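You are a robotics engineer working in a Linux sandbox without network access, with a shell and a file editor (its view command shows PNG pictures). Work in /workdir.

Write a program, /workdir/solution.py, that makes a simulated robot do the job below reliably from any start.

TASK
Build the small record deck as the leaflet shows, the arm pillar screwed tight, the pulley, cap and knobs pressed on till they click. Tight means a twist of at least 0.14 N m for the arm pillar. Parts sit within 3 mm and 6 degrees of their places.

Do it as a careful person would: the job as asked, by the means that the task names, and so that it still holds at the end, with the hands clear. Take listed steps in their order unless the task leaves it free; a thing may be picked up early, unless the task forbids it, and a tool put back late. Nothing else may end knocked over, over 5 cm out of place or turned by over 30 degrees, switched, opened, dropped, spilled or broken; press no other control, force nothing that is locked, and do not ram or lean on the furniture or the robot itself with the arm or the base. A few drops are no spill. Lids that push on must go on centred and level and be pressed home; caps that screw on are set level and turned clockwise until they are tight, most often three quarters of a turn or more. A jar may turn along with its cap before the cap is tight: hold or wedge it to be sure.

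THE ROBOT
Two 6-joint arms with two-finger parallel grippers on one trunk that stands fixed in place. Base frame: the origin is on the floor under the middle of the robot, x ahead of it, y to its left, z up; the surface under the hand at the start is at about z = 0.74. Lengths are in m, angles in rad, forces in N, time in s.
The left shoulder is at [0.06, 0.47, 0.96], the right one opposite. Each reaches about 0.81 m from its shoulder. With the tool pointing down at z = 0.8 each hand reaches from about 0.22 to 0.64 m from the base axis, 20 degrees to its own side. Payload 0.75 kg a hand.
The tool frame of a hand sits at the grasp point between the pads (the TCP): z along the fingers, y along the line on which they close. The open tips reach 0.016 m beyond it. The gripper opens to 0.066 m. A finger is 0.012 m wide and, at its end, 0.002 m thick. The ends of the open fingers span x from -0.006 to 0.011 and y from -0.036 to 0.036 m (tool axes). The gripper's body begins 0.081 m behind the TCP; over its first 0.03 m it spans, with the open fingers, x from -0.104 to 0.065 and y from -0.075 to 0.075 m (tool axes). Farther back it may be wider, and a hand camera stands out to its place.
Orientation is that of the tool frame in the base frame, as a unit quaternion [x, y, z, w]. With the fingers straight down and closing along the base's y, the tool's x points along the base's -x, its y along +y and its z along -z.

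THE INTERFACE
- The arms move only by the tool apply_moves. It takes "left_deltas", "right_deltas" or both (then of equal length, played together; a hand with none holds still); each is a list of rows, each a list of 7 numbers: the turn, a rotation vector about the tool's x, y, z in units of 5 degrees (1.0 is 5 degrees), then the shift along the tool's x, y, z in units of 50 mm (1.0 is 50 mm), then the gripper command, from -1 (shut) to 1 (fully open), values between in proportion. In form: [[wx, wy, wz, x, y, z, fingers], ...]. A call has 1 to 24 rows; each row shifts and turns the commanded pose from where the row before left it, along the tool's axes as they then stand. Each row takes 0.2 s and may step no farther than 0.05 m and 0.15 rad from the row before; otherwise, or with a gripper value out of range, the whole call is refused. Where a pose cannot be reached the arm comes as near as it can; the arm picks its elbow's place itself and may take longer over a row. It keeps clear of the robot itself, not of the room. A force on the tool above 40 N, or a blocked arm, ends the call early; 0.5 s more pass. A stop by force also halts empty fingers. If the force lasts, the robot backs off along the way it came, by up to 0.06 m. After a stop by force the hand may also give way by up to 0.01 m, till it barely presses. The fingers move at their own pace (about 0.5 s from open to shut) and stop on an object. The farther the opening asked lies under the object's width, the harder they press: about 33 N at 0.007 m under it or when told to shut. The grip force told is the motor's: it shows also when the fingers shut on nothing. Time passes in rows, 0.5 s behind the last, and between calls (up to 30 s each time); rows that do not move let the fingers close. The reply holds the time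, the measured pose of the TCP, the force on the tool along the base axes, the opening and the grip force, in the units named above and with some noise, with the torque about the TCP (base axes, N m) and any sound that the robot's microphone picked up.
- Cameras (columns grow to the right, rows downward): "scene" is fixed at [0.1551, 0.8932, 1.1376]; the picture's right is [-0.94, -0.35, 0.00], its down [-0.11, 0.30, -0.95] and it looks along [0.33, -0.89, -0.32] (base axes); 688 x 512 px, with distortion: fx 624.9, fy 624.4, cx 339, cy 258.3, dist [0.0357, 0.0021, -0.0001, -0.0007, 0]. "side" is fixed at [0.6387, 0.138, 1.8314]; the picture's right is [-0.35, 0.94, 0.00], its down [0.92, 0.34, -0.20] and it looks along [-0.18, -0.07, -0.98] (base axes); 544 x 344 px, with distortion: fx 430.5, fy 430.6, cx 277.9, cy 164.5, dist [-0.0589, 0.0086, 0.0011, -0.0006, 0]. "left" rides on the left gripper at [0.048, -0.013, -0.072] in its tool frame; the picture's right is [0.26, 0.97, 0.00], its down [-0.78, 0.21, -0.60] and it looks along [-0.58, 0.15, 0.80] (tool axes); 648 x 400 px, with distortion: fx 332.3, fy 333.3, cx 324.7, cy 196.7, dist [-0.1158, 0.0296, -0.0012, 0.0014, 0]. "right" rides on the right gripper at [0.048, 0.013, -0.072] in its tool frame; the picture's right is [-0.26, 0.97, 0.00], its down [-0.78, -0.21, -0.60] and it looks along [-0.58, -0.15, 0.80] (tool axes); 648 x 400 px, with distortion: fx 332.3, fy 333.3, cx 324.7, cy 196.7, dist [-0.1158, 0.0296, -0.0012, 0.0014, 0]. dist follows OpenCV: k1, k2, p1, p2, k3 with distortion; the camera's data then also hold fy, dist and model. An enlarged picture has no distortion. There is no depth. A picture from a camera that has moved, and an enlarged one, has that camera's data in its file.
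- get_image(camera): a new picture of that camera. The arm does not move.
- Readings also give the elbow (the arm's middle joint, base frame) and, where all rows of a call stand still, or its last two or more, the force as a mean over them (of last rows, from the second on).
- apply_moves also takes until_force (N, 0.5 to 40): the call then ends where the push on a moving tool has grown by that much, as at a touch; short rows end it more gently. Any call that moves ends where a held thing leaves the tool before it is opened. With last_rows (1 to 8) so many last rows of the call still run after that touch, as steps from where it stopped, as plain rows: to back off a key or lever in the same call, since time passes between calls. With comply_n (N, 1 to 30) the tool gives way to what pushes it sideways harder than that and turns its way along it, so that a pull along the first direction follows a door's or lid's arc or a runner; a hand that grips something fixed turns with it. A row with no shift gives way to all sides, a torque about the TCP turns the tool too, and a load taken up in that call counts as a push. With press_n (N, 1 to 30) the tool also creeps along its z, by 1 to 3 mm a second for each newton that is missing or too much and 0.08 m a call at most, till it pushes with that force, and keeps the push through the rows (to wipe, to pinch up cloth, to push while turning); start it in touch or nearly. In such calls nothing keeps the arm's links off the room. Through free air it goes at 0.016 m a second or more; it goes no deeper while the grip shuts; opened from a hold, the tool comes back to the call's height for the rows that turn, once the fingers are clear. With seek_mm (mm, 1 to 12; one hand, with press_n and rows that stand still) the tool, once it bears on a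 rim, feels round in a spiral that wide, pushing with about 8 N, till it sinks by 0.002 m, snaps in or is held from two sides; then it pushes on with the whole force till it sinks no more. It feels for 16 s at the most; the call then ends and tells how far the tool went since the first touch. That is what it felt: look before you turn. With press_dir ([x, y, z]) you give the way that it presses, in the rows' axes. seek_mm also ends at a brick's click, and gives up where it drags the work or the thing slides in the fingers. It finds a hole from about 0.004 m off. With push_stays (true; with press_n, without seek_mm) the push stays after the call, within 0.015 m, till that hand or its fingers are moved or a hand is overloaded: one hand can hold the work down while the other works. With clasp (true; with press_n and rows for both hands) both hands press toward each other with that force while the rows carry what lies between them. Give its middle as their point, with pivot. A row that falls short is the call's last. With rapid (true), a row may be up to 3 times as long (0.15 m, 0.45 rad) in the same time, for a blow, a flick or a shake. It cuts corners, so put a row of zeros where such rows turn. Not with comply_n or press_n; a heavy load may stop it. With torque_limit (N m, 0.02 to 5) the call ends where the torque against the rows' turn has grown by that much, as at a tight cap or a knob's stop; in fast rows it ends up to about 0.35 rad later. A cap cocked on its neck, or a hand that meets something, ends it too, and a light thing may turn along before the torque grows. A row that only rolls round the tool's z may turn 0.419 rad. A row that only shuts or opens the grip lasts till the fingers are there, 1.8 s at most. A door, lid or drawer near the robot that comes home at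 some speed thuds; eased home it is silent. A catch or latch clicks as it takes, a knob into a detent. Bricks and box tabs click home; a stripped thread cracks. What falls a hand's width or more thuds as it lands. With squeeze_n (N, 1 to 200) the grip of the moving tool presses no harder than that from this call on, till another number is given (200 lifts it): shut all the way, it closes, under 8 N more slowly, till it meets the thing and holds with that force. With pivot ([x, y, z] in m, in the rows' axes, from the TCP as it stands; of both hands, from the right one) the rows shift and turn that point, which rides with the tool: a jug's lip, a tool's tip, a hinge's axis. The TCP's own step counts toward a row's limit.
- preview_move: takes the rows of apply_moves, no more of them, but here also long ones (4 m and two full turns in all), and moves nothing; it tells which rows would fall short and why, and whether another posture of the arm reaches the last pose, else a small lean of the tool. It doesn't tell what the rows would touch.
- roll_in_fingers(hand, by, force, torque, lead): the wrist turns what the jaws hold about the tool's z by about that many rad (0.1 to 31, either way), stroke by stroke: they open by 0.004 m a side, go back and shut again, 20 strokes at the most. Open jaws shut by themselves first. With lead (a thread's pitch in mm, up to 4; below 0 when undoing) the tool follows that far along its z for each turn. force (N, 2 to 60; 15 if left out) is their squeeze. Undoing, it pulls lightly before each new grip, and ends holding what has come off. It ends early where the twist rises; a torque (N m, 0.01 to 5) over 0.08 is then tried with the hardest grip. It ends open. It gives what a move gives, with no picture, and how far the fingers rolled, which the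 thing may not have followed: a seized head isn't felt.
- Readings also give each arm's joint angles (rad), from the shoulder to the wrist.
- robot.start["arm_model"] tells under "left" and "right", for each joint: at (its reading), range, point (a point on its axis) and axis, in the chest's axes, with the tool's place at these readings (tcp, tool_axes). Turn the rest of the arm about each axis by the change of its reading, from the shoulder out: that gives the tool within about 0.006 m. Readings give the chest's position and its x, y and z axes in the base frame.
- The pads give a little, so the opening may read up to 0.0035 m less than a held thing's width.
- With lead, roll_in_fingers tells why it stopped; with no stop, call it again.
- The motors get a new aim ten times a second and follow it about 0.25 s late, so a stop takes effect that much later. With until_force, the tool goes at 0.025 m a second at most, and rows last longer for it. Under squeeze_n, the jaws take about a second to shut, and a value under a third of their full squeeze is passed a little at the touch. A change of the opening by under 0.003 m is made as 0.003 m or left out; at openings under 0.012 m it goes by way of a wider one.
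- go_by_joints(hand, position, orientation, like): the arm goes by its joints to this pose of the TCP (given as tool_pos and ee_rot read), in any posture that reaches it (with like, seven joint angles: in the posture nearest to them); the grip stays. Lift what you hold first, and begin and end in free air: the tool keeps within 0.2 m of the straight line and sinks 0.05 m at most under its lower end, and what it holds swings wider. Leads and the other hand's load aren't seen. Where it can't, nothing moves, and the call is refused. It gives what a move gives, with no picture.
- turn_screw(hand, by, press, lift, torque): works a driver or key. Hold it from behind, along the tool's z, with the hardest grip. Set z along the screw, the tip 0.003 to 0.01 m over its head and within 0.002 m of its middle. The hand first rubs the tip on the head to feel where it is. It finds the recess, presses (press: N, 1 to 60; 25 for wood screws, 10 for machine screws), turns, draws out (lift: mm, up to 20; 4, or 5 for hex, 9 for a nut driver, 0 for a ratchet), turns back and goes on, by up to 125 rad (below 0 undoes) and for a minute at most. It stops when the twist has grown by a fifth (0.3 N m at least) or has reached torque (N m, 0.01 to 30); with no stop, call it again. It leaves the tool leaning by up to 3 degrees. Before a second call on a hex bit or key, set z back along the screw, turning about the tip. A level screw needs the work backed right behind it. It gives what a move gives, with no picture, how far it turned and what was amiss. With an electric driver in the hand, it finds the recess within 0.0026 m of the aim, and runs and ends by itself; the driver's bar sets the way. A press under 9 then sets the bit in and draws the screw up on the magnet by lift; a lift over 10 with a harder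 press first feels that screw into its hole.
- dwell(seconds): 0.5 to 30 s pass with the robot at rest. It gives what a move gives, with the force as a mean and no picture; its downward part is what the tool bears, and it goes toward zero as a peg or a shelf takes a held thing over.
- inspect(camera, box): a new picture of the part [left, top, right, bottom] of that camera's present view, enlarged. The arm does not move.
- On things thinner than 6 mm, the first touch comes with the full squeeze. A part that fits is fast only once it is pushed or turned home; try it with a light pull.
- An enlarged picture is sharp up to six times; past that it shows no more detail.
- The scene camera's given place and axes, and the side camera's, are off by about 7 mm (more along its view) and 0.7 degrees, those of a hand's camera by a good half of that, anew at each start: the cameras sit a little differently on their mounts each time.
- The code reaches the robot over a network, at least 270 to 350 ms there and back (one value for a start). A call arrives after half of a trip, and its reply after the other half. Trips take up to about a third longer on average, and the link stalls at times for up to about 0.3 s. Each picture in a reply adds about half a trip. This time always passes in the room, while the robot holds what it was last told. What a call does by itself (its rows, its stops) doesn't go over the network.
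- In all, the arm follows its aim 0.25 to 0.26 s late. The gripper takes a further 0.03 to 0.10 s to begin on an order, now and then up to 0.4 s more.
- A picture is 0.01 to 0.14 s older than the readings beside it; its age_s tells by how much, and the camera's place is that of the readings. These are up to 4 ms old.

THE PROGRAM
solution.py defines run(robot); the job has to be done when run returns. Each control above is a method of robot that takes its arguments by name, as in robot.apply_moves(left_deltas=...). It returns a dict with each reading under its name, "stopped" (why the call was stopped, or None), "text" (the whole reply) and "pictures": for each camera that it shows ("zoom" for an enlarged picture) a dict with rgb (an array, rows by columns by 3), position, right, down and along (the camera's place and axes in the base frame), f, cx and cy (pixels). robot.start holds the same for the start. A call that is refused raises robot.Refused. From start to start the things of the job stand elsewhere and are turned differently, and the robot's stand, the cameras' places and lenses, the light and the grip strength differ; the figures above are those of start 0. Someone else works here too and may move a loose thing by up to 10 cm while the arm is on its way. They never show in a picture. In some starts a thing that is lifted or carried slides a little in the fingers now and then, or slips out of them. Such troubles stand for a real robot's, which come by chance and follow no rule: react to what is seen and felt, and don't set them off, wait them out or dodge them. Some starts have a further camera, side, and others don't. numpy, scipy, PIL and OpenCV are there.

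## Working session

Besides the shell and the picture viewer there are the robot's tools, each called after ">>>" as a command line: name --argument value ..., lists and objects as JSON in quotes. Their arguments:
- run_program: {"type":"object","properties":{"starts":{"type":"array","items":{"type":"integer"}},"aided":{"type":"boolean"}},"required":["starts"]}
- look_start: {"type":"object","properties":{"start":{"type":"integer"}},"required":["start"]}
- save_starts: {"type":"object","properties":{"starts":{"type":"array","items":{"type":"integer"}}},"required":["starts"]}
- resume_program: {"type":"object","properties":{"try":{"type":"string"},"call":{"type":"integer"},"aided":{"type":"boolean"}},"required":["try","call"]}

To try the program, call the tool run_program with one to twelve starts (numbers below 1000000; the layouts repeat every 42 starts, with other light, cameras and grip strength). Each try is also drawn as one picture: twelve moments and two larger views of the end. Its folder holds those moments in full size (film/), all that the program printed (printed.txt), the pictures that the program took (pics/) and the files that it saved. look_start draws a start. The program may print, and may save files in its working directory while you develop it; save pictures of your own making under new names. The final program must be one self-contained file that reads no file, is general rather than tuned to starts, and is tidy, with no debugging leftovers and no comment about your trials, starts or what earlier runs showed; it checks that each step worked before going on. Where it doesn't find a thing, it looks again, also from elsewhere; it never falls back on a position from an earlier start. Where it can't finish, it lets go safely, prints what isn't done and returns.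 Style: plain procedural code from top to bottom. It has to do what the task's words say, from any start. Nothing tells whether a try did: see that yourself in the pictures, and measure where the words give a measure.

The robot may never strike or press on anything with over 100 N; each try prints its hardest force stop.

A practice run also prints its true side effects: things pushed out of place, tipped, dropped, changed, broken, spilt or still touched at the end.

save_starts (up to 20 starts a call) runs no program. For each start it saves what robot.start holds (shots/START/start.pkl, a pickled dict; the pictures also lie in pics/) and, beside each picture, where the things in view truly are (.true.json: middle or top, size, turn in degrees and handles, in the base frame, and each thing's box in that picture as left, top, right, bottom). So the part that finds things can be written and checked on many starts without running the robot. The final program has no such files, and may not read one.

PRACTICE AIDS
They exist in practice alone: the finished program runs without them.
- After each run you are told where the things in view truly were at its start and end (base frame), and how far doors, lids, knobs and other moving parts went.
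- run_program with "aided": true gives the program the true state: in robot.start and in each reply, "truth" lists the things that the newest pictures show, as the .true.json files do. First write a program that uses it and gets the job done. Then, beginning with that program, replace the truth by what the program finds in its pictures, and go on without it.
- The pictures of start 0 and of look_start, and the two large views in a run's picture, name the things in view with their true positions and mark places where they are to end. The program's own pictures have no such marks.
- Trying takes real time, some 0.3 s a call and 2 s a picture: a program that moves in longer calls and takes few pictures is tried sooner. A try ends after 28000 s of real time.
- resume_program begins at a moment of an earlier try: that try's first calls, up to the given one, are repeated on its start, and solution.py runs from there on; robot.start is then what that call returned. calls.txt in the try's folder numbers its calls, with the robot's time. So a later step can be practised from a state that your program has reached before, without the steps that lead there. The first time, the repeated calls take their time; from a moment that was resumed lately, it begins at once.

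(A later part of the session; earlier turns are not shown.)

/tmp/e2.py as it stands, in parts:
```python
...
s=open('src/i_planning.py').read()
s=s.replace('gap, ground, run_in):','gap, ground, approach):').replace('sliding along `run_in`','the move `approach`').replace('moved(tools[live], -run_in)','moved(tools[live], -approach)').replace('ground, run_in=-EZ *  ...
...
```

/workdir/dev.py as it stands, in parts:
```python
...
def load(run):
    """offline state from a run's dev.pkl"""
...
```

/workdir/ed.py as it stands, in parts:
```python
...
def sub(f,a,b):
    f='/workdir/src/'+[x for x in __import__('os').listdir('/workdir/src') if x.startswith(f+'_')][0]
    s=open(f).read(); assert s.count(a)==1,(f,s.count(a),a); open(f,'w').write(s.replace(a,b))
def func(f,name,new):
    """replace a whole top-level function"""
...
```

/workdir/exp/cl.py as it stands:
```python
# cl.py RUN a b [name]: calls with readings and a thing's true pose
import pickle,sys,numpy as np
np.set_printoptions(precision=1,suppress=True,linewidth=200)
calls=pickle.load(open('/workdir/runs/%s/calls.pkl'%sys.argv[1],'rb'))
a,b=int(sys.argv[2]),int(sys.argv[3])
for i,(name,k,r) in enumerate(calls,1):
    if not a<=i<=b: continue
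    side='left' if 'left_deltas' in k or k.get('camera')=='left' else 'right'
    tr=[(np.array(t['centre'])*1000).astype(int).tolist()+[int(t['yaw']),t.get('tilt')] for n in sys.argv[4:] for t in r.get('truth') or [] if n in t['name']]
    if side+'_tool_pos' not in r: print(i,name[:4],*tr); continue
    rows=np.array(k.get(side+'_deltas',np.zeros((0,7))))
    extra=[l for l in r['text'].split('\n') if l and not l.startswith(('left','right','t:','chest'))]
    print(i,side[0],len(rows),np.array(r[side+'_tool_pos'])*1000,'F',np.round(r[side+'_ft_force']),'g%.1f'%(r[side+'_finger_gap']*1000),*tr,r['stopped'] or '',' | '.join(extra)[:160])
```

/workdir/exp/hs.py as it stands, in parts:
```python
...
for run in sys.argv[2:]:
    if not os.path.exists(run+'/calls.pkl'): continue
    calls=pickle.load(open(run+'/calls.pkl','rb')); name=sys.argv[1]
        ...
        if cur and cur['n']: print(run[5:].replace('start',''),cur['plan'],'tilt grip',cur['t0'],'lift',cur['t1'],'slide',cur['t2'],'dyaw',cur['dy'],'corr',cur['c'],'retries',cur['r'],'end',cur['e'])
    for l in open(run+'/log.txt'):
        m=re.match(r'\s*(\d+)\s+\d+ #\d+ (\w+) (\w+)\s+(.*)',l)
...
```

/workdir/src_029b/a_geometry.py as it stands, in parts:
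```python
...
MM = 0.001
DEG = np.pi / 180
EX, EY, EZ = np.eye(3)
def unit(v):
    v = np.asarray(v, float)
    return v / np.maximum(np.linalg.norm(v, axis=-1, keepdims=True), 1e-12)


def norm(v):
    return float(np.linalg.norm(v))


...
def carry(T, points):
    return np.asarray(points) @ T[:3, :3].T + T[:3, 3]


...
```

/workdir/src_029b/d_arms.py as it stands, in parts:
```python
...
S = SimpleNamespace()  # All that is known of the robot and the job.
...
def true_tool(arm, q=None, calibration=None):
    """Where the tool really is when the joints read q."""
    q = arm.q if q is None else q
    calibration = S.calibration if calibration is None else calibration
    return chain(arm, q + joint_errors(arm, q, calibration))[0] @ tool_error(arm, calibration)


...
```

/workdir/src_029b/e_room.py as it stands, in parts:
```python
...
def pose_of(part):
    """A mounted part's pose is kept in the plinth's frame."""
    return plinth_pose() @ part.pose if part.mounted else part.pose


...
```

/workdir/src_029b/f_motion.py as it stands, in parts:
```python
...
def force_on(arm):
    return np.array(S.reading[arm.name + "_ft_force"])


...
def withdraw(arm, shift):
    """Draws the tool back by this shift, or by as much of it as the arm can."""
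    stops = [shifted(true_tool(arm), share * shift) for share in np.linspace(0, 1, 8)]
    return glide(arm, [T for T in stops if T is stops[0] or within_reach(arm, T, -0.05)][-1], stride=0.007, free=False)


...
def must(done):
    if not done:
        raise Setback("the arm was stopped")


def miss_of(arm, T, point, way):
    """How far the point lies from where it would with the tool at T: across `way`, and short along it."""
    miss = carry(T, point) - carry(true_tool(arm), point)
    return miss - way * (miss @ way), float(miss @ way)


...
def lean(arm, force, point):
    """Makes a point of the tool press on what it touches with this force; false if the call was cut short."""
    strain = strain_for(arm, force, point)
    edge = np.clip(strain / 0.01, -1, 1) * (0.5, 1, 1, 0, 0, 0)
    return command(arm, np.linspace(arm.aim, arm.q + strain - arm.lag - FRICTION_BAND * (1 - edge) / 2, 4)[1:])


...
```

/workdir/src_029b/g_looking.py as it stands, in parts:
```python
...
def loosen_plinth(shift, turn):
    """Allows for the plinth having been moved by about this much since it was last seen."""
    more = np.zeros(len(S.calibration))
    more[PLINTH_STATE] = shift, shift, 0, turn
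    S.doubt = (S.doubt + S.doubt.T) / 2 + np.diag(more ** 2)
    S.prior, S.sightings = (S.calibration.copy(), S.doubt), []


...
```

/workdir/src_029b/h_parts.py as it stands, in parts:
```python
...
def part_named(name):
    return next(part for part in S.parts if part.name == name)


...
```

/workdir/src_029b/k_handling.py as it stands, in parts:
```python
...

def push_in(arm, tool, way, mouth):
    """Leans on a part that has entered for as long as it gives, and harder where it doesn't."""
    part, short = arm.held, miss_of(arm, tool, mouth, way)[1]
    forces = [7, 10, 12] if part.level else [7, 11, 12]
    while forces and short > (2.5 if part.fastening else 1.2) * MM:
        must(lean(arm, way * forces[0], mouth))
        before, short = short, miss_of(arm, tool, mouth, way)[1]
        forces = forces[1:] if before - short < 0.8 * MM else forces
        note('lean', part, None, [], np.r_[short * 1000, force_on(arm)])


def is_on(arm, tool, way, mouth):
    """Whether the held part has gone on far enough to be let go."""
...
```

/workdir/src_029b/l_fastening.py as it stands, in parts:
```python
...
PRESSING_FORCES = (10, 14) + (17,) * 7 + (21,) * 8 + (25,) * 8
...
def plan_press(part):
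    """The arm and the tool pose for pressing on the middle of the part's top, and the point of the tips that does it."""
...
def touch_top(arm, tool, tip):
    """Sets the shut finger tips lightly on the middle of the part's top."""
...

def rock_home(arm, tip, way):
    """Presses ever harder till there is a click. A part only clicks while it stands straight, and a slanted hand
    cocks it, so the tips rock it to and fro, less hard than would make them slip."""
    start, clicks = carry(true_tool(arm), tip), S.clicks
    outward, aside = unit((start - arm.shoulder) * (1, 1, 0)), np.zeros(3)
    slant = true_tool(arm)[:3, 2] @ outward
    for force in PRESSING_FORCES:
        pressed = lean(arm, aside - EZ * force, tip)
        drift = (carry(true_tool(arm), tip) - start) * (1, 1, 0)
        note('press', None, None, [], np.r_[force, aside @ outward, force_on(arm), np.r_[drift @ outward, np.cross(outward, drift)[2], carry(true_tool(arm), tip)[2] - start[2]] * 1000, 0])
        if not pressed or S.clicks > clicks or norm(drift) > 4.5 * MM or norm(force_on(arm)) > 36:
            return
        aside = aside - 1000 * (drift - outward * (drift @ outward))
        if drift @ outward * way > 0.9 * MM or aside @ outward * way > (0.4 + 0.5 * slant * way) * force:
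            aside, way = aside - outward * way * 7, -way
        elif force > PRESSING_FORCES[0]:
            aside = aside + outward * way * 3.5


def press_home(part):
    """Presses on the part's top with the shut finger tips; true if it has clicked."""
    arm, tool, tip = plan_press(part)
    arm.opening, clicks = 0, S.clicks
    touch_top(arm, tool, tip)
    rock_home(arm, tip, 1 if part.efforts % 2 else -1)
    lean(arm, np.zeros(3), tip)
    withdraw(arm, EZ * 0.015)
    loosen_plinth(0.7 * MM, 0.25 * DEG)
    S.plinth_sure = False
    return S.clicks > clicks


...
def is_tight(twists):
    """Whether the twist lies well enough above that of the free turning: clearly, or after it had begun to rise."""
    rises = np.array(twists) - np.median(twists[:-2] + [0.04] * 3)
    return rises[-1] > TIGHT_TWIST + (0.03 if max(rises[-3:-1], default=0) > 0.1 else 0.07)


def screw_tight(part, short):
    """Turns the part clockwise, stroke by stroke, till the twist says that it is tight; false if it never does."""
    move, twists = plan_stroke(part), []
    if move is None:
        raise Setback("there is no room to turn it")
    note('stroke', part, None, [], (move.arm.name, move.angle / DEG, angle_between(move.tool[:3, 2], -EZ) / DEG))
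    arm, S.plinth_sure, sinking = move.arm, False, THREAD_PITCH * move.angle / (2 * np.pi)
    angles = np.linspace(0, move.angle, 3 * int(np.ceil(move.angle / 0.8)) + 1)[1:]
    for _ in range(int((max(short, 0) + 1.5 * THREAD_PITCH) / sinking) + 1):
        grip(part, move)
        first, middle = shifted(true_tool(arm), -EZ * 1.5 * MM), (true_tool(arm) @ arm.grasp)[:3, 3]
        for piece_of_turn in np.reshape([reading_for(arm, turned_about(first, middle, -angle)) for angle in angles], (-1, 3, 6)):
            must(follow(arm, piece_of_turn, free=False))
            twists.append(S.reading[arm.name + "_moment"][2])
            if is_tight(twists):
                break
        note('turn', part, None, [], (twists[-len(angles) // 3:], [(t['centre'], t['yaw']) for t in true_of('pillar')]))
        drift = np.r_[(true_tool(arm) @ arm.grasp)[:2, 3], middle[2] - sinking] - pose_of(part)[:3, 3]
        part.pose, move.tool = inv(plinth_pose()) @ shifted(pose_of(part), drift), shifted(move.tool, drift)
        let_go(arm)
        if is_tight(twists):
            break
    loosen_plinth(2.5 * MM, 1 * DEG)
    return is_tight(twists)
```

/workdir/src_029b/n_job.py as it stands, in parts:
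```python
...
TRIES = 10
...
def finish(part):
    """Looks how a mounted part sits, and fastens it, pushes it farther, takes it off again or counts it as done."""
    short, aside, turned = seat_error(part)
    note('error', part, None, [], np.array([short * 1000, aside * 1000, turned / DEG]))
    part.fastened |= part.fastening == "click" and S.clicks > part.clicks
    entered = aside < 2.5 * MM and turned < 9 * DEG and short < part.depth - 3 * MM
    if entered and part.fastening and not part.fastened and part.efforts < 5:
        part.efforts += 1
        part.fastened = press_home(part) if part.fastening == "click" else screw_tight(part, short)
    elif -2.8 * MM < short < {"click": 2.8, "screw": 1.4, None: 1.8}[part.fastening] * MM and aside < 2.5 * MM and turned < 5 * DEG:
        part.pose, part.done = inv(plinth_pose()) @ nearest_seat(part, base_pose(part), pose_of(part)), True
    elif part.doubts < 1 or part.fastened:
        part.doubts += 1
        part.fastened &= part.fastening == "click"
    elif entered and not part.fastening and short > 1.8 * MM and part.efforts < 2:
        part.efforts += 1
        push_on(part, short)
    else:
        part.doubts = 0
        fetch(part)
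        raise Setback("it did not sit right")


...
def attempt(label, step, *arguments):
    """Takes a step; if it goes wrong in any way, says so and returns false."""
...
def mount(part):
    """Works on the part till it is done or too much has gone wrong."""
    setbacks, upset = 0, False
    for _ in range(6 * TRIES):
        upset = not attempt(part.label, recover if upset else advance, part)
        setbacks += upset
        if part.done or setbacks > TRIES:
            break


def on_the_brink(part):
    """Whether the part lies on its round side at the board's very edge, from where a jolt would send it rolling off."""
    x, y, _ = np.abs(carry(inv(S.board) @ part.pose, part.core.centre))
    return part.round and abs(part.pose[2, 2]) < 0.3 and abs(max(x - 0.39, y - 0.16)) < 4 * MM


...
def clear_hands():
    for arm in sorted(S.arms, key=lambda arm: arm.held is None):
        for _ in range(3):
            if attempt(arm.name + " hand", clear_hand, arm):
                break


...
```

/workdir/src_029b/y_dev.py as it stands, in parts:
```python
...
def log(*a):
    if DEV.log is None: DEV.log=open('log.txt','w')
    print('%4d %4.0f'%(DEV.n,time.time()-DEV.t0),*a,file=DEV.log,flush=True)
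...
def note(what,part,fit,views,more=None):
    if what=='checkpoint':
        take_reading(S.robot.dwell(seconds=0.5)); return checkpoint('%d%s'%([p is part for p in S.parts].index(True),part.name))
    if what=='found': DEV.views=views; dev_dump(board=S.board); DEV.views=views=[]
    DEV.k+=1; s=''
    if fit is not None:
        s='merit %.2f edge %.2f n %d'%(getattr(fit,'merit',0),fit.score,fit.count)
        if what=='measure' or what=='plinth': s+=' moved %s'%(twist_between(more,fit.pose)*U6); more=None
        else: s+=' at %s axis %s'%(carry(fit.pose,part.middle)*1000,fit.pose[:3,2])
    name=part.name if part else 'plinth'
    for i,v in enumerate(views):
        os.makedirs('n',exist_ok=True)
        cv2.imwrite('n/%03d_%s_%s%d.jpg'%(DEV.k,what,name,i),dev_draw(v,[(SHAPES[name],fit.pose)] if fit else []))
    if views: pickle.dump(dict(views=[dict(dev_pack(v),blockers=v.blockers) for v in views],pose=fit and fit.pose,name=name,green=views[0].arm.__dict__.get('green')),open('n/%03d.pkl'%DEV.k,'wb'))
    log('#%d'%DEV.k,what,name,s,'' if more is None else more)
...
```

View /workdir/tmp/a.png

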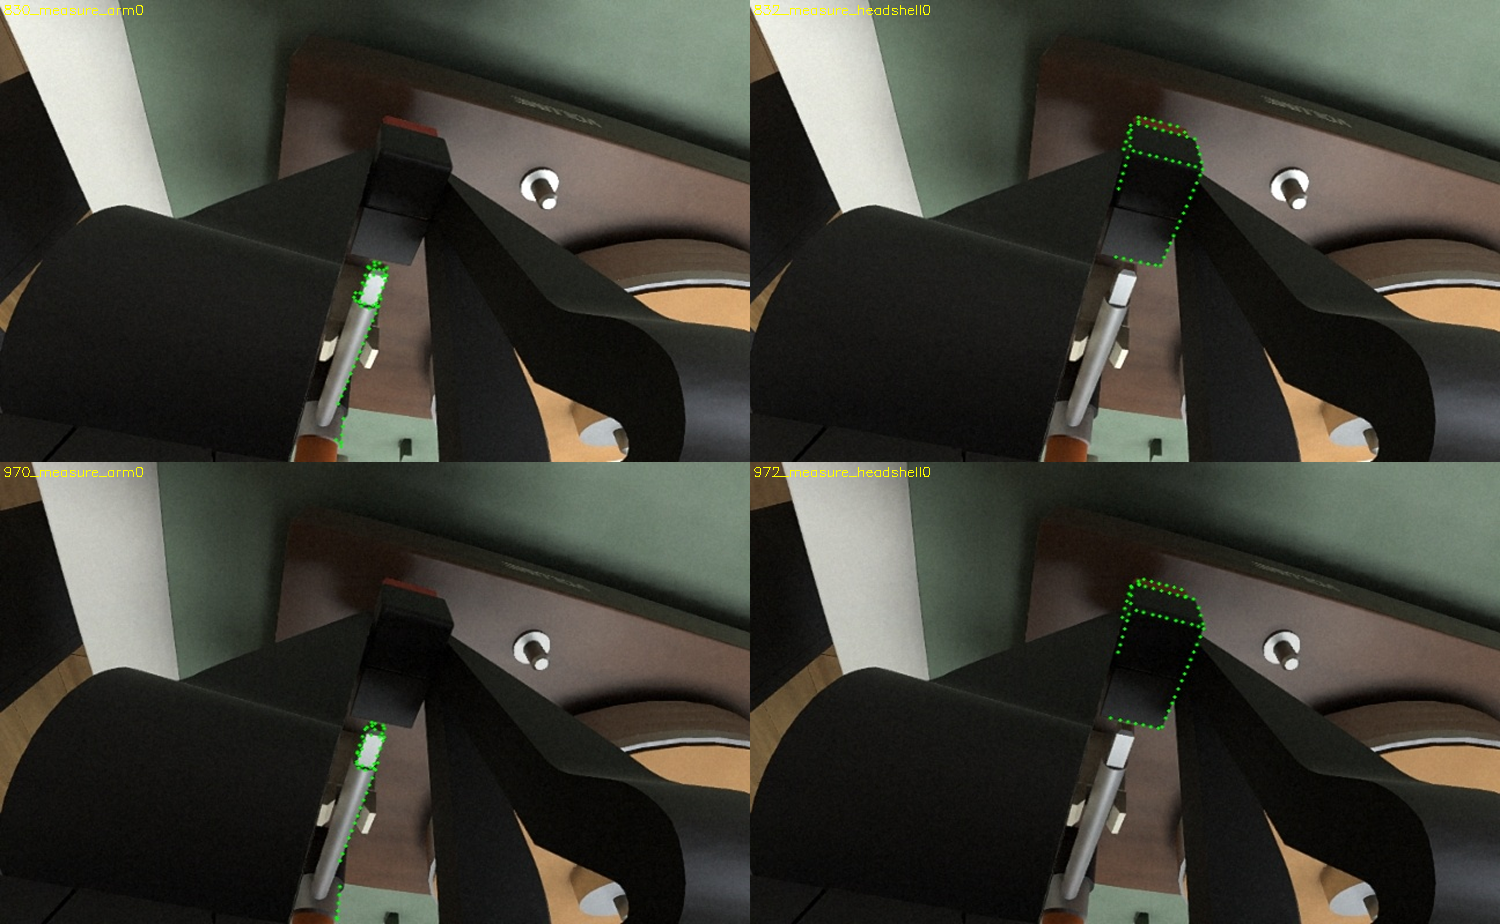

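```bash
cd /workdir && grep -n "clicks\|listen(" src/*.py | cut -c1-170; head -12 src/a_geometry.py; cat > exp/pt.py <<'E'
# pt.py runs/...: pillar twists, and its yaw on the plinth after screwing and at the end
import re,pickle,os,sys,numpy as np
for run in sys.argv[1:]:
    if not os.path.exists(run+'/calls.pkl'): continue
    calls=pickle.load(open(run+'/calls.pkl','rb')); tw=[]; last=None
    def tr(n,name):
        for c in calls[:n][::-1]:
            for t in c[2].get('truth') or []:
                if name in t['name']: return t
    for l in open(run+'/log.txt'):
        m=re.match(r'\s*(\d+)\s+\d+ #\d+ turn pillar\s+\(\[(.*?)\]',l)
        if m: tw.append(m[2].replace(' ','')); last=int(m[1])
    if not last: continue
    rel=lambda n:(tr(n,'pillar')['yaw']-tr(n,'plinth')['yaw'])%360
    print(run[5:].replace('start',''),len(tw),tw[-2:],'rel yaw',[rel(n) for n in (last-1,last,last+6,len(calls))],'z',tr(len(calls),'pillar')['centre'][2])
E
python3 exp/pt.py runs/02[5-9]_* runs/031_*
```

```text
src/f_motion.py:15:def listen(reply):
src/f_motion.py:18:    S.clicks += ("snap" in sounds or "click" in sounds) - ("pop" in sounds)
src/f_motion.py:23:    S.reading = listen(reading)
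src/g_looking.py:28:        picture = listen(S.robot.get_image(camera=arm.name))["pictures"][arm.name]
src/g_looking.py:35:        picture = listen(S.robot.inspect(camera=arm.name, box=box))["pictures"]["zoom"]
src/g_looking.py:202:    S.random, S.clicks, S.plinth_sure = np.random.default_rng(0), 0, False
src/h_parts.py:48:        mishaps=np.zeros((2, len(grasps.poses))), clicks=0, efforts=0, doubts=0, vain_searches=0, looked_ahead=False)
src/k_handling.py:315:    return miss_of(arm, tool, mouth, way)[1] < max(4.5 * MM, part.depth - enough) or S.clicks > part.clicks
src/l_fastening.py:42:    """Presses ever harder till there is a click. A part only clicks while it stands straight, and a slanted hand
src/l_fastening.py:44:    start, clicks = carry(true_tool(arm), tip), S.clicks
src/l_fastening.py:51:        if not pressed or S.clicks > clicks or norm(drift) > 4.5 * MM or norm(force_on(arm)) > 36:
src/l_fastening.py:63:    arm.opening, clicks = 0, S.clicks
src/l_fastening.py:70:    return S.clicks > clicks
src/n_job.py:41:    part.places, part.clicks, part.move = move.places, S.clicks, move
src/n_job.py:49:    part.fastened |= part.fastening == "click" and S.clicks > part.clicks
src/y_dev.py:58:        for key in ('pose','mounted','fastened','done','last_seen','clicks'):
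"""Builds the small record deck with two arms.

Every part is found and measured by fitting its edges to the hand cameras' pictures.
Poses are 4 x 4 matrices; lengths are in metres unless a name says mm.
"""
from types import SimpleNamespace

import cv2
import numpy as np
from scipy.spatial import ConvexHull
from scipy.spatial.transform import Rotation

025_1 8 ['0.04,0.07,-0.03,0.01', '0.03,0.06,0.06,0.29'] rel yaw [179.0, 141.0, 141.0, 141.0] z 0.811
025_11 8 ['0.04,0.03,0.01,0.03', '0.07,0.07,0.05,0.3'] rel yaw [112.0, 71.0, 71.0, 71.0] z 0.811
025_12 9 ['0.06,0.03,0.02,0.14', '0.02,0.14,0.23,0.3'] rel yaw [105.0, 105.0, 105.0, 105.0] z 0.811
025_5 9 ['0.02,0.04,0.06,0.24', '0.04,0.06,0.24,0.3'] rel yaw [339.0, 337.0, 338.0, 338.0] z 0.811
025_6 9 ['0.05,0.02,0.02,0.24', '0.02,0.24,0.12,0.29'] rel yaw [328.0, 328.0, 328.0, 328.0] z 0.811
025_9 9 ['0.01,0.05,0.08,0.18', '0.05,0.08,0.18,0.26'] rel yaw [66.0, 51.0, 51.0, 51.0] z 0.811
026_12 9 ['0.08,0.02,0.05,0.21', '0.02,0.05,0.21,0.37'] rel yaw [131.0, 120.0, 120.0, 121.0] z 0.811
026_13 25 ['0.03,0.15', '0.15,0.36'] rel yaw [319.0, 301.0, 301.0, 302.0] z 0.811
026_3 9 ['0.05,0.02,0.07,0.17', '0.31'] rel yaw [351.0, 351.0, 351.0, 351.0] z 0.811
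026_7 36 ['0.07', '0.29'] rel yaw [251.0, 222.0, 223.0, 223.0] z 0.811
028_10 21 ['0.02,0.08', '0.23,0.32'] rel yaw [144.0, 141.0, 141.0, 141.0] z 0.811
028_13 37 ['0.18', '0.43'] rel yaw [125.0, 108.0, 108.0, 109.0] z 0.811
028_14 13 ['0.17,0.04,0.29', '0.08,0.24,0.48'] rel yaw [351.0, 354.0, 354.0, 354.0] z 0.811
028_15 8 ['0.04,0.03,0.03,0.05', '0.03,0.04,0.07,0.35'] rel yaw [22.0, 340.0, 340.0, 340.0] z 0.811
028_16 12 ['0.11,0.05,0.24', '0.05,0.24,0.36'] rel yaw [287.0, 269.0, 269.0, 269.0] z 0.811
028_18 9 ['0.03,0.07,0.02,0.23', '0.07,0.02,0.23,0.38'] rel yaw [9.0, 359.0, 359.0, 359.0] z 0.811
028_19 8 ['0.05,0.07,0.09,0.02', '0.03,0.09,0.03,0.26'] rel yaw [42.0, 359.0, 359.0, 359.0] z 0.811
029_10 22 ['0.21,0.17', '0.17,0.24'] rel yaw [115.0, 114.0, 115.0, 114.0] z 0.811
029_13 37 ['0.25', '0.43'] rel yaw [139.0, 132.0, 132.0, 132.0] z 0.811
029_20 8 ['0.05,0.02,0.03,0.02', '0.04,0.04,0.04,0.32'] rel yaw [55.0, 13.0, 13.0, 13.0] z 0.811
029_21 9 ['0.02,0.02,0.03,0.14', '0.03,0.14,0.19,0.25'] rel yaw [341.0, 341.0, 341.0, 341.0] z 0.811
029_22 16 ['0.03,0.07', '0.0,0.44'] rel yaw [5.0, 329.0, 329.0, 329.0] z 0.811
029_23 14 ['0.1,0.04,0.26', '0.04,0.26,0.34'] rel yaw [194.0, 185.0, 184.0, 185.0] z 0.811
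029_24 9 ['0.05,0.05,0.05,0.17', '0.05,0.05,0.17,0.24'] rel yaw [94.0, 80.0, 81.0, 80.0] z 0.811
031_25 8 ['0.03,0.04,0.06,0.1', '0.03,0.02,0.04,0.29'] rel yaw [123.0, 86.0, 86.0, 86.0] z 0.811
031_26 8 ['0.13,0.05,0.04,0.06', '0.04,0.02,0.05,0.28'] rel yaw [94.0, 50.0, 50.0, 50.0] z 0.811
031_27 9 ['0.08,0.02,0.06,0.17', '0.02,0.06,0.17,0.32'] rel yaw [81.0, 70.0, 70.0, 70.0] z 0.811
031_28 9 ['0.03,0.05,0.0,0.15', '0.0,0.15,0.01,0.27'] rel yaw [354.0, 354.0, 354.0, 354.0] z 0.811
031_29 10 ['0.07,0.02,0.05,0.1', '0.02,0.05,0.1,0.28'] rel yaw [355.0, 336.0, 336.0, 336.0] z 0.811
031_30 9 ['0.04,0.02,0.04,0.24', '0.02,0.04,0.24,0.36'] rel yaw [129.0, 120.0, 120.0, 120.0] z 0.811
031_31 9 ['0.06,0.03,0.09,0.11', '0.09,0.11,0.17,0.31'] rel yaw [77.0, 77.0, 77.0, 77.0] z 0.811
```

```bash
cd /workdir && sed -n 195,206p src/g_looking.py; grep -n "def pose_of" -A4 src/*.py; python3 - <<'E'
from ed import *
func('f','listen','''def distance_to_hands(part):
    """How far the nearest hand is from a mounted or held part, or from the part that it sits on."""
    if not part.mounted:
        return 0.0 if any(arm.held is part for arm in S.arms) else np.inf
    carrier = part_named(part.base) if part.base else part
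    return min(np.linalg.norm(carry(pose_of(carrier), carrier.skin) - true_tool(arm)[:3, 3], axis=1).min() for arm in S.arms)


def listen(reply):
    """Notes when a part is heard to click home or to pop off again; it is the one that a hand is nearest to."""
    sounds = " ".join(line for line in reply.get("text", "").splitlines() if "heard" in line)
    for sound in re.findall("snap|click|pop", sounds):
        parts = [part for part in S.parts if part.fastening == "click" and part.fastened == (sound == "pop")]
        part = min(parts, key=distance_to_hands, default=None)
        if part and np.isfinite(distance_to_hands(part)):
            part.fastened, part.done, part.efforts = sound != "pop", False, 0
            note('heard', part, None, [], sound)
    return reply
''')
sub('a','from types import SimpleNamespace','import re\nfrom types import SimpleNamespace')
sub('g','S.random, S.clicks, S.plinth_sure = np.random.default_rng(0), 0, False','S.random, S.plinth_sure = np.random.default_rng(0), False')
sub('h',' clicks=0,','')
sub('k',' or S.clicks > part.clicks',' or part.fastened')
func('l','rock_home','''def rock_home(part, arm, tip):
    """Presses ever harder till there is a click. A part only clicks while it stands straight, and a slanted hand
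    cocks it, so the tips rock it to and fro, less hard than would make them slip."""
    start, way = carry(true_tool(arm), tip), 1 if part.efforts % 2 else -1
    outward, aside = unit((start - arm.shoulder) * (1, 1, 0)), np.zeros(3)
    slant = true_tool(arm)[:3, 2] @ outward
    for force in PRESSING_FORCES:
        pressed = lean(arm, aside - EZ * force, tip)
        drift = (carry(true_tool(arm), tip) - start) * (1, 1, 0)
        note('press', None, None, [], np.r_[force, aside @ outward, force_on(arm), np.r_[drift @ outward, np.cross(outward, drift)[2], carry(true_tool(arm), tip)[2] - start[2]] * 1000, 0])
        if not pressed or part.fastened or norm(drift) > 4.5 * MM or norm(force_on(arm)) > 36:
            return
        aside = aside - 1000 * (drift - outward * (drift @ outward))
        if drift @ outward * way > 0.9 * MM or aside @ outward * way > (0.4 + 0.5 * slant * way) * force:
            aside, way = aside - outward * way * 7, -way
        elif force > PRESSING_FORCES[0]:
            aside = aside + outward * way * 3.5
''')
func('l','press_home','''def press_home(part):
    """Presses on the part's top with the shut finger tips, to make it click."""
    arm, tool, tip = plan_press(part)
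    arm.opening = 0
    touch_top(arm, tool, tip)
    rock_home(part, arm, tip)
    lean(arm, np.zeros(3), tip)
    withdraw(arm, EZ * 0.015)
    loosen_plinth(0.7 * MM, 0.25 * DEG)
    S.plinth_sure = False
''')
sub('l','''till the twist says that it is tight; false if it never does."""''','''till the twist says that it is tight."""''')
sub('l','''    loosen_plinth(2.5 * MM, 1 * DEG)
    return is_tight(twists)''','''    loosen_plinth(2.5 * MM, 1 * DEG)
    part.fastened = is_tight(twists)''')
sub('n','part.places, part.clicks, part.move = move.places, S.clicks, move','part.places, part.move = move.places, move')
sub('n','''    part.fastened |= part.fastening == "click" and S.clicks > part.clicks\n''','')
sub('n','''        part.fastened = press_home(part) if part.fastening == "click" else screw_tight(part, short)
''','''        if part.fastening == "click":
            press_home(part)
        else:
            screw_tight(part, short)
''')
func('k','push_in','''def push_in(arm, tool, way, mouth):
    """Leans on a part that has entered for as long as it gives, and harder where it doesn't.
    A part that goes on level is kept at its height: lifting the tone arm by it would prise the cap off."""
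    part, (first, short), down = arm.held, miss_of(arm, tool, mouth, way), 0
    forces = {"headshell": [7], "counterweight": [7, 10, 12]}.get(part.name, [7, 11, 12])
    while forces and short > (2.5 if part.fastening else 1.2) * MM:
        must(lean(arm, way * forces[0] - EZ * down, mouth))
        before, (across, short) = short, miss_of(arm, tool, mouth, way)
        forces = forces[1:] if before - short < 0.8 * MM else forces
        down = np.clip(down + 1500 * (first - across)[2], -6, 8)
        note('lean', part, None, [], np.r_[short * 1000, force_on(arm), down])
''')
func('n','build','''def mount_all():
    """Mounts what is not done, always the first such part in the leaflet; false if one cannot be mounted."""
    for _ in range(2 * len(S.parts)):
        part = next((part for part in S.parts if not part.done), None)
        if part is None:
            return True
        note('checkpoint', part, None, [])
        if not mount(part):
            break
    return False


def build():
    """Mounts the parts, then looks again at those that only rest on their seats."""
    for part in S.parts:
        if part.pose is not None and on_the_brink(part):
            attempt(part.label, lift_away, part)
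            clear_hands()
            attempt(part.label, locate, part)
    if mount_all():
        part_named("headshell").done = part_named("counterweight").done = False
        mount_all()
''')
sub('n','''    """Works on the part till it is done or too much has gone wrong."""''','''    """Works on the part till it is done; false if too much has gone wrong before that."""''')
sub('n','''        if part.done or setbacks > TRIES:
            break
''','''        if part.done or setbacks > TRIES:
            break
    return part.done
''')
sub('y',"    if what=='checkpoint':\n","    if what=='checkpoint':\n        if os.path.exists('ck_%d%s.pkl'%([p is part for p in S.parts].index(True),part.name)): return log('AGAIN',part.name)\n")
E
grep -n "S.parts =\|S.parts,\|parts=" src/*.py | cut -c1-160; grep -n "^S = " src/*.py; cat exp/res.py; grep -n "" runs/031_start28/calls.txt | sed -n '1188,1196p' | cut -c1-120; grep CHECKPOINT runs/031_start28/log.txt
```

```text
    for arm in S.arms:
        park(arm)
    return search_plinth(make_view(S.robot.get_image(camera=camera)["pictures"][camera]), 0.012).pose


def start_up(robot):
    S.robot, S.reading, S.board, S.parts, S.arms = robot, robot.start, None, [], []
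    S.random, S.clicks, S.plinth_sure = np.random.default_rng(0), 0, False
    for n, name in enumerate(("left", "right")):
        arm = SimpleNamespace(name=name, shoulder=SHOULDERS[name], held=None, grasp=None, mishaps=0, opening=FULL_GAP,
                              state=slice(n * len(ARM_SPREADS), (n + 1) * len(ARM_SPREADS)))
        arm.lens = make_view(robot.start["pictures"][name])
src/e_room.py:29:def pose_of(part):
src/e_room.py-30-    """A mounted part's pose is kept in the plinth's frame."""
src/e_room.py-31-    return plinth_pose() @ part.pose if part.mounted else part.pose
src/e_room.py-32-
src/e_room.py-33-
src/g_looking.py:201:    S.robot, S.reading, S.board, S.parts, S.arms = robot, robot.start, None, [], []
src/n_job.py:141:    S.parts, S.first_plinth = list_parts(), plinth_pose()
src/y_dev.py:57:    old=S.parts; S.parts=list_parts()
src/d_arms.py:20:S = SimpleNamespace()  # All that is known of the robot and the job.
def job(robot):
    restore(robot,'/workdir/runs/026_start7/ck_1idler.pkl')
    mount(part_named('idler'))
    recover(part_named('spindle'))
    mount(part_named('spindle'))
def run(robot): dev_run(robot,job)
1188:1188 2199.5 s apply_moves
1189:1189 2201.0 s apply_moves
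1190:1190 2203.7 s apply_moves
1191:1191 2207.5 s apply_moves
1192:1192 2207.9 s get_image
1193:1193 2208.9 s inspect
1194:1194 2211.6 s apply_moves
1195:1195 2212.0 s get_image
1196:1196 2212.9 s inspect
  88  363 CHECKPOINT 0pulley 88
 208  595 CHECKPOINT 1idler 208
 262  691 CHECKPOINT 2spindle 262
 320  795 CHECKPOINT 3platter 320
 358  865 CHECKPOINT 4rest 358
 795 1751 CHECKPOINT 5pillar 795
 969 2427 CHECKPOINT 6arm 969
1035 2612 CHECKPOINT 7cap 1035
1092 2752 CHECKPOINT 8headshell 1092
1355 3447 CHECKPOINT 9counterweight 1355
1392 3532 CHECKPOINT 10knob 1392
1477 3722 CHECKPOINT 11knob 1477
1574 3943 CHECKPOINT 12weight 1574
```

```bash
cd /workdir && W=130 ./lg 031_start28 4rest 5pillar "close|plinth edge" | awk '!/slide/ || (c++%4==3)' | head -90; ./py exp/cl.py 031_start28 372 400 rest plinth | cut -c1-150
```

```text
358 CHECKPOINT 4rest 358
363 #209 examine rest merit 0.58 edge 0.73 n 667 at [418.93 -276.42 777.11] axis [-0.01 -0.01 1.] 
363 #210 plan rest ('right', 46, (0.09), (0.37))
366 #211 measure rest merit 0.54 edge 0.63 n 488 moved [-0.94 1.81 0.54 -0.24 0.61 -0.09] 
374 #217 measure rest merit 0.52 edge 0.70 n 428 moved [-1.72 -0.72 0.01 -0.47 0.28 -0.2] 
374 #218 measure rest merit 0.52 edge 0.71 n 427 moved [-1.75 -0.97 0.04 -0.76 0.29 -0.28] 
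378 #219 measure rest merit 0.67 edge 0.74 n 436 moved [-0.05 -2.02 0.24 -0.37 -0.15 -0.27] 
378 #220 measure rest merit 0.67 edge 0.74 n 436 moved [0.02 -2.05 0.24 -0.4 -0.24 -0.31] 
379 #221 plinth edge 0.72 n 165 moved [-0.8 1.02 0.63 0.08 0.03 0.16] 
381 #222 plinth edge 0.83 n 115 moved [-0.24 -0.02 0.48 0.06 0. 0.06] 
381 #223 measure rest merit 0.63 edge 0.69 n 204 moved [0.17 1. 0.08 0.46 0.02 -0.02] 
381 #224 measure rest merit 0.64 edge 0.70 n 205 moved [0.23 1.03 0.22 0.56 -0.02 -0.07] 
390 #235 slide rest [8.02 12.05 -1.03 -1.17 -0. 1.3 2.1 8.7]
391 #237 retry rest [-0.16 -0.23 -0. 11.86]
404 #248 slide rest [10.67 12.93 1.14 -0.32 -0. 6. 6.3 -1.4]
411 #256 slide rest [6.9 10.79 -0.75 -0.96 -0. 5.2 8.2 2.]
412 #258 retry rest [-0.8 -1.15 -0. 9.92]
428 #273 slide rest [9.99 12.94 0.22 -1.22 -0. -4.5 -7.2 4.1]
448 #293 slide rest [8.21 11.88 0.11 0.14 0. -5.6 -10.7 6.9]
449 #295 retry rest [0.8 1.15 0. 12.06]
469 #314 slide rest [15.1 17.89 -0.13 -0.99 -0. 3.1 5.5 -2.8]
489 #334 slide rest [8.41 13.1 -0.31 -1.52 -0. 2.2 -1. 8.3]
500 #346 retry rest [-1.39 0.12 0. 12.33]
511 #355 slide rest [14.57 17.66 -0.15 -0.57 -0. -2. -4.5 2.2]
515 #359 slide rest [6.57 12.47 -1.12 -1.61 -0. 0.7 0.2 7.4]
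515 #360 retry rest [1.39 -0.12 -0. 12.47]
530 #375 retry rest [-0.6 1.27 0. 17.53]
536 #380 slide rest [12.86 15.39 0.39 -0.27 -0. 3.7 4.4 -3.]
544 #390 slide rest [13.05 15.36 0.2 -0.28 -0. -1.8 -4. 0.9]
552 #399 slide rest [8.2 13.18 -0.69 -1.29 -0. 0.9 2.7 6.1]
553 #401 retry rest [0.6 -1.27 -0. 13.13]
557 #402 SETBACK plinth arm rest: it did not go on
561 #403 plinth edge 0.78 n 276 moved [-0.37 -0.26 0.01 0.09 0.03 -0.12] 
563 #404 plinth edge 0.82 n 219 moved [0.11 -0.15 -0.1 0.01 0.01 -0.05] 
565 #405 plinth edge 0.82 n 204 moved [-0.02 -0.2 0.03 -0.02 0.02 0.01] 
567 #406 plinth edge 0.00 n 0 moved [0. 0. 0. 0. 0. 0.] 
569 #407 plinth edge 0.00 n 0 moved [0. 0. 0. 0. 0. 0.] 
571 #408 plinth edge 0.67 n 115 moved [0.75 -0.14 1.35 -0.14 -0.07 0.05] 
573 #409 plinth edge 0.00 n 0 moved [0. 0. 0. 0. 0. 0.] 
573 #410 board plinth [0.14 2.95 1.03 0. 0. 0.06]
577 #411 measure rest merit 0.72 edge 0.75 n 460 moved [-0.14 -2.88 0.47 -2.24 0.23 -0.45] 
577 #412 measure rest merit 0.72 edge 0.75 n 458 moved [-0.04 -2.91 0.49 -2.26 0.12 -0.51] 
578 #413 plinth edge 0.80 n 112 moved [-0.06 0.53 0.32 0.03 0. 0.16] 
580 #414 plinth edge 0.79 n 141 moved [0.04 0.22 0.23 0.02 -0.01 0.05] 
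580 #415 measure rest merit 0.69 edge 0.70 n 212 moved [0.13 0.76 0.17 0.38 -0.05 -0.05] 
580 #416 measure rest merit 0.69 edge 0.70 n 214 moved [0.18 0.76 0.23 0.4 -0.11 -0.18] 
591 #427 slide rest [10.18 11.45 -0.5 -0.55 -0. -6.4 -6.7 3.6]
593 #430 retry rest [-0.16 -0.22 -0. 12.12]
600 #436 slide rest [10.92 12.85 0.64 0.38 0. 4.4 6.1 -3.4]
602 #439 retry rest [-1.21 -1.72 -0. 12.6]
622 #457 slide rest [12.14 14.61 -0.71 -0.19 -0. 4.6 5.5 -1.6]
634 #469 slide rest [13.16 15.48 1.21 0.02 0. 2.1 2.9 -1.7]
644 #480 retry rest [1.21 1.72 0. 18.26]
664 #498 slide rest [11.23 13.14 -0.15 -0.28 -0. -3.8 -5.4 2.1]
666 #501 retry rest [-2.09 0.18 -0. 12.9]
683 #517 slide rest [11.38 12.82 -0.75 -0.07 -0. -3.8 -4.2 3.8]
695 #529 slide rest [6.62 13.39 1.13 1.58 0. 3.5 3.5 2.5]
695 #530 retry rest [2.09 -0.18 0. 13.39]
716 #550 retry rest [-0.89 1.9 0. 14.45]
727 #559 slide rest [15.65 16.07 0.1 0.61 0. 2.6 3.6 -3.1]
731 #563 slide rest [7.65 13.46 -0.7 -1.05 -0. 3. 3.4 3.]
731 #564 retry rest [0.89 -1.9 -0. 13.46]
735 #565 SETBACK plinth arm rest: it did not go on
739 #566 plinth edge 0.80 n 273 moved [-0.12 0.22 0.05 0.07 0.02 -0.01] 
741 #567 plinth edge 0.78 n 227 moved [0.32 -0.22 -0.14 0.01 -0.03 -0.03] 
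743 #568 plinth edge 0.81 n 212 moved [-0.01 0.07 0.14 0.02 -0.01 0.04] 
745 #569 plinth edge 0.00 n 0 moved [0. 0. 0. 0. 0. 0.] 
747 #570 plinth edge 0.00 n 0 moved [0. 0. 0. 0. 0. 0.] 
749 #571 plinth edge 0.69 n 77 moved [0.05 -0.32 0.98 -0.1 -0.05 -0.01] 
751 #572 plinth edge 0.00 n 0 moved [0. 0. 0. 0. 0. 0.] 
751 #573 board plinth [-0. 0.27 0.57 0. 0. 0.06]
755 #574 measure rest merit 0.72 edge 0.72 n 465 moved [-0.18 -4.07 0.71 -4.53 0.6 -0.43] 
755 #575 measure rest merit 0.72 edge 0.72 n 465 moved [-0.1 -4.16 0.74 -4.64 0.51 -0.53] 
756 #576 plinth edge 0.80 n 120 moved [-0.26 0.25 0.16 0.03 0.02 0.11] 
758 #577 plinth edge 0.82 n 136 moved [-0.08 -0.02 0.1 -0.01 0.01 0.04] 
758 #578 measure rest merit 0.67 edge 0.67 n 214 moved [0.07 0.56 0.32 0.23 -0.11 -0.01] 
758 #579 measure rest merit 0.67 edge 0.68 n 213 moved [0.09 0.57 0.42 0.28 -0.12 0.01] 
768 #590 slide rest [7.75 12.72 -1.81 -2.15 -0. 2.2 3.3 6.4]
780 #602 slide rest [6.03 10.14 0.15 0.54 0. -3.8 -4.2 2.8]
783 #605 lean rest [3.55 3.9 8.9 7.3]
784 #606 lean rest [3.34 4.7 9. 6.2]
785 #607 lean rest [3.18 5.7 11. 9.4]
786 #608 lean rest [3.02 8.8 16.4 9.7]
793 #609 plinth edge 0.78 n 211 moved [0.07 0.91 0.1 -0.06 -0.13 0.35] 
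794 #610 measure rest merit 0.43 edge 0.49 n 306 moved [0.34 -0.81 -0.16 0.45 0.07 -1.12] 
794 #611 seated rest [104.55 -19.25 -13.16]
794 #612 error rest [-0.16 1.08 1.21]
372 r 6 [ 409.8 -269.5  796.2] F [ 3.  3. -5.] g16.9 [418, -277, 787, -91, 0] [509, 93, 776, 171, 0]  
373 r 7 [ 410.  -268.1  813.2] F [ 2.  3. -5.] g16.9 [418, -275, 804, -91, 1] [509, 93, 776, 171, 0]  
374 insp [418, -275, 804, -91, 1] [509, 93, 776, 171, 0]
375 r 24 [ 452.7 -183.7  847.7] F [-3. -4.  1.] g16.9 [460, -189, 838, 172, 60] [509, 93, 776, 171, 0]  
376 r 24 [440.7 -13.1 844.2] F [-3. -4.  2.] g16.9 [447, -13, 834, 69, 61] [509, 93, 776, 171, 0]  
377 r 22 [405.6 124.3 833.4] F [-4. -5.  2.] g16.9 [411, 128, 825, -9, 1] [509, 93, 776, 171, 0]  
378 insp [411, 128, 824, -9, 1] [509, 93, 776, 171, 0]
379 get_ [411, 128, 824, -9, 1] [509, 93, 776, 171, 0]
380 r 5 [403.9 124.  821.4] F [2. 2. 1.] g16.9 [409, 128, 813, -9, 0] [509, 93, 776, 171, 0]  
381 get_ [409, 128, 813, -9, 0] [509, 93, 776, 171, 0]
382 r 2 [402.4 124.3 820.9] F [1. 1. 1.] g16.9 [408, 129, 812, -9, 0] [509, 93, 776, 171, 0]  
383 r 2 [402.1 124.3 820.4] F [1. 1. 1.] g16.9 [408, 129, 812, -9, 0] [509, 93, 776, 171, 0]  
384 r 2 [402.6 125.8 822.2] F [-6. -8.  2.] g16.9 [408, 130, 814, -9, 1] [509, 93, 776, 171, 0]  
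385 r 2 [402.2 126.1 821.7] F [-4. -4.  2.] g16.9 [408, 130, 813, -8, 1] [509, 93, 776, 171, 0]  
386 r 2 [402.6 124.5 819.2] F [4. 5. 2.] g16.9 [408, 128, 811, -8, 1] [509, 93, 776, 171, 0]  
387 r 2 [402.4 125.4 820.7] F [-5. -7.  2.] g16.9 [408, 130, 812, -8, 1] [509, 93, 776, 171, 0]  
388 r 2 [402.2 125.7 819.9] F [-5. -8.  1.] g16.9 [408, 130, 811, -8, 1] [509, 93, 776, 171, 0]  
389 r 2 [403.5 126.1 818.5] F [ -8. -10.   3.] g16.9 [409, 130, 810, -8, 1] [509, 93, 776, 171, 0]  
390 r 2 [403.9 126.2 818.6] F [1. 2. 9.] g16.9 [409, 130, 810, -8, 0] [509, 93, 776, 171, 0]  
391 r 2 [403.8 126.  818.4] F [4. 2. 9.] g16.9 [409, 130, 810, -9, 0] [509, 93, 776, 171, 0]  
392 r 3 [403.2 125.5 818.2] F [-2. -4.  0.] g16.9 [408, 129, 810, -8, 1] [509, 93, 776, 171, 0]  
393 r 5 [402.4 125.3 821.2] F [ 1.  1. -3.] g16.9 [408, 130, 813, -8, 1] [509, 93, 776, 171, 0]  
394 r 2 [401.5 125.3 821.6] F [ 6. 10. -3.] g16.9 [407, 129, 813, -8, 1] [509, 93, 776, 171, 0]  
395 r 2 [403.2 122.5 819.9] F [ 7.  9. -3.] g16.9 [408, 127, 812, -8, 1] [509, 93, 776, 171, 0]  
396 r 2 [404.3 123.2 822.3] F [-0. -1. -2.] g16.9 [410, 128, 814, -9, 1] [509, 93, 776, 171, 0]  
397 r 2 [403.3 123.1 820.9] F [ 6.  8. -4.] g16.9 [408, 127, 813, -8, 1] [509, 93, 776, 171, 0]  
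398 r 2 [400.8 124.4 820.8] F [ 6.  8. -3.] g16.9 [406, 129, 813, -8, 1] [509, 93, 776, 171, 0]  
399 r 2 [401.7 123.1 820.5] F [ 6.  8. -3.] g16.9 [407, 127, 812, -8, 1] [509, 93, 776, 171, 0]  
400 r 2 [402.  122.8 820.7] F [ 1.  0. -3.] g16.9 [407, 127, 812, -8, 1] [509, 93, 776, 171, 0]  
```

```bash
cd /workdir && W=130 ./lg 031_start31 2spindle 3platter "plinth edge 0.00" | head -70
```

```text
233 CHECKPOINT 2spindle 233
238 #107 examine spindle merit 0.68 edge 0.79 n 528 at [352.53 327.57 777.84] axis [-0. 0. 1.] 
238 #108 plan spindle ('left', 48, (0.15), (0.91))
240 #109 measure spindle merit 0.62 edge 0.68 n 298 moved [0.14 0.05 -0.89 0.03 0.24 -0.] 
241 #110 close plinth [-0.04 1.7 0.04 3.21]
242 #111 close plinth [0.07 -0.35 -0.07 2.86]
243 #112 close plinth [0.19 -0.53 -0.21 1.14]
244 #113 closed spindle [26.7 -0.28 -0.53 0.84]
247 #114 measure spindle merit 0.65 edge 0.72 n 315 moved [0.03 -0.14 0.21 0.02 0.34 0.01] 
247 #115 measure spindle merit 0.65 edge 0.72 n 315 moved [0.03 -0.15 0.22 0.02 0.35 0.01] 
250 #116 measure spindle merit 0.67 edge 0.76 n 329 moved [0.08 0.46 0.25 -0.48 -0.27 0.02] 
250 #117 measure spindle merit 0.67 edge 0.76 n 330 moved [0.09 0.46 0.25 -0.48 -0.29 0.02] 
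251 #118 plinth edge 0.82 n 145 moved [-0.28 1.41 -0.39 0.05 -0.15 -0.08] 
253 #119 plinth edge 0.83 n 144 moved [0.06 0.31 0.02 0.05 -0.11 -0.07] 
253 #120 measure spindle merit 0.62 edge 0.67 n 195 moved [-0.06 -0.5 0.34 -0.36 -0.05 0.01] 
253 #121 measure spindle merit 0.63 edge 0.68 n 193 moved [-0.1 -0.58 0.34 -0.44 -0. 0.02] 
253 #122 close plinth [2.06 -0.84 0. 2.87]
254 #123 close plinth [0.92 -1.87 -0. -0.63]
255 #124 close plinth [-0.48 -1.5 -0. 3.16]
256 #125 close plinth [-1.04 -1.09 -0. 2.27]
257 #126 close plinth [1. -0.03 0. -1.33]
258 #127 close plinth [-0.07 -0.23 -0. 1.09]
259 #128 slide spindle [22.09 20.95 0.29 0.4 0. 6.3 -8.6 -0.8]
260 #129 slide spindle [18.95 20.16 0.43 0.42 0. 5.3 -5.4 -1.7]
261 #130 slide spindle [16.95 17.58 0.9 0.19 0. 5.3 -7.1 -0.1]
262 #131 slide spindle [10.95 18.6 0.05 1.82 0. -11.6 13.2 3.4]
262 #132 retry spindle [-0.16 0.18 -0. 18.6]
264 #133 close plinth [-0.04 2.46 0. -3.45]
265 #134 close plinth [0.77 1.41 0. -1.87]
266 #135 close plinth [-0.55 0.25 -0. 1.67]
267 #136 close plinth [-0.41 -0.59 -0. 1.09]
268 #137 close plinth [-0.33 -1.07 -0. 0.17]
269 #138 close plinth [0.02 -0.21 -0. 1.07]
270 #139 slide spindle [22.07 22.51 -0.22 -0.11 -0. 9.6 -10.2 -4.4]
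271 #140 slide spindle [20.07 22.27 -0.29 0.59 0. 9.3 -9.9 -3.2]
272 #141 slide spindle [18.07 21.15 0.65 1.51 0. 8.5 -10.3 -2.7]
273 #142 slide spindle [16.07 17.47 0.99 0.66 0. 9.5 -11.7 -2.6]
274 #143 slide spindle [10.07 17.54 0.45 0.96 0. -6. 4.1 0.9]
275 #144 lean spindle [13.63 9. -10.6 4.7]
276 #145 lean spindle [13.46 8.3 -9.3 8.8]
277 #146 lean spindle [13.32 14.2 -14.4 8.8]
278 #147 lean spindle [13.21 11.4 -12.4 9.4]
278 #148 retry spindle [-0.91 1.06 -0. 17.54]
280 #149 close plinth [5.7 -5.8 0. -9.]
281 #150 close plinth [0.81 -1.28 -0. 8.52]
282 #151 close plinth [1.26 -1.36 0. 4.2]
283 #152 close plinth [-0.3 -0.32 -0. 6.]
284 #153 close plinth [-1.38 1.22 -0. 8.98]
285 #154 close plinth [-0.76 1.2 0. 4.3]
286 #155 close plinth [0.19 0.17 0. 1.22]
287 #156 slide spindle [22.22 24.37 -0.93 -0.35 -0. -4.6 3. 1.3]
288 #157 slide spindle [20.22 22.38 -1.71 -0.21 -0. -4.1 3.9 2.7]
288 #158 close plinth [-1.71 -0.21 -0. -0.62]
289 #159 close plinth [-1.61 -0.15 -0. -0.63]
290 #160 close plinth [-1.58 -0.11 -0. -0.66]
291 #161 close plinth [-1.22 -0.33 -0. -0.54]
292 #162 close plinth [0.04 -0.34 -0. -0.88]
293 #163 slide spindle [20.12 22.44 1.58 1.56 0. 6.4 -4.7 1.8]
293 #164 close plinth [1.58 1.56 0. -0.56]
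294 #165 close plinth [2.53 1.34 0. 0.01]
295 #166 close plinth [0.44 -0.06 0. 0.27]
296 #167 slide spindle [21.27 22.27 0.07 0.12 0. 4.2 -4.1 0.1]
297 #168 slide spindle [19.27 22.3 -0.47 0.69 0. 4.1 -4.1 2.7]
298 #169 slide spindle [17.27 22.32 -1.03 1.5 -0. 3. -3.3 6.6]
298 #170 retry spindle [0.91 -1.06 0. 22.32]
300 #171 close plinth [0.84 4.51 0.01 -0.04]
301 #172 close plinth [1.01 2.57 0. -0.48]
302 #173 close plinth [0.42 0.28 0. -0.22]
303 #174 slide spindle [20.78 22.66 -0.39 -1.28 -0. 6.9 -6.4 -3.6]
303 #175 close plinth [-0.39 -1.28 -0. -0.34]
```

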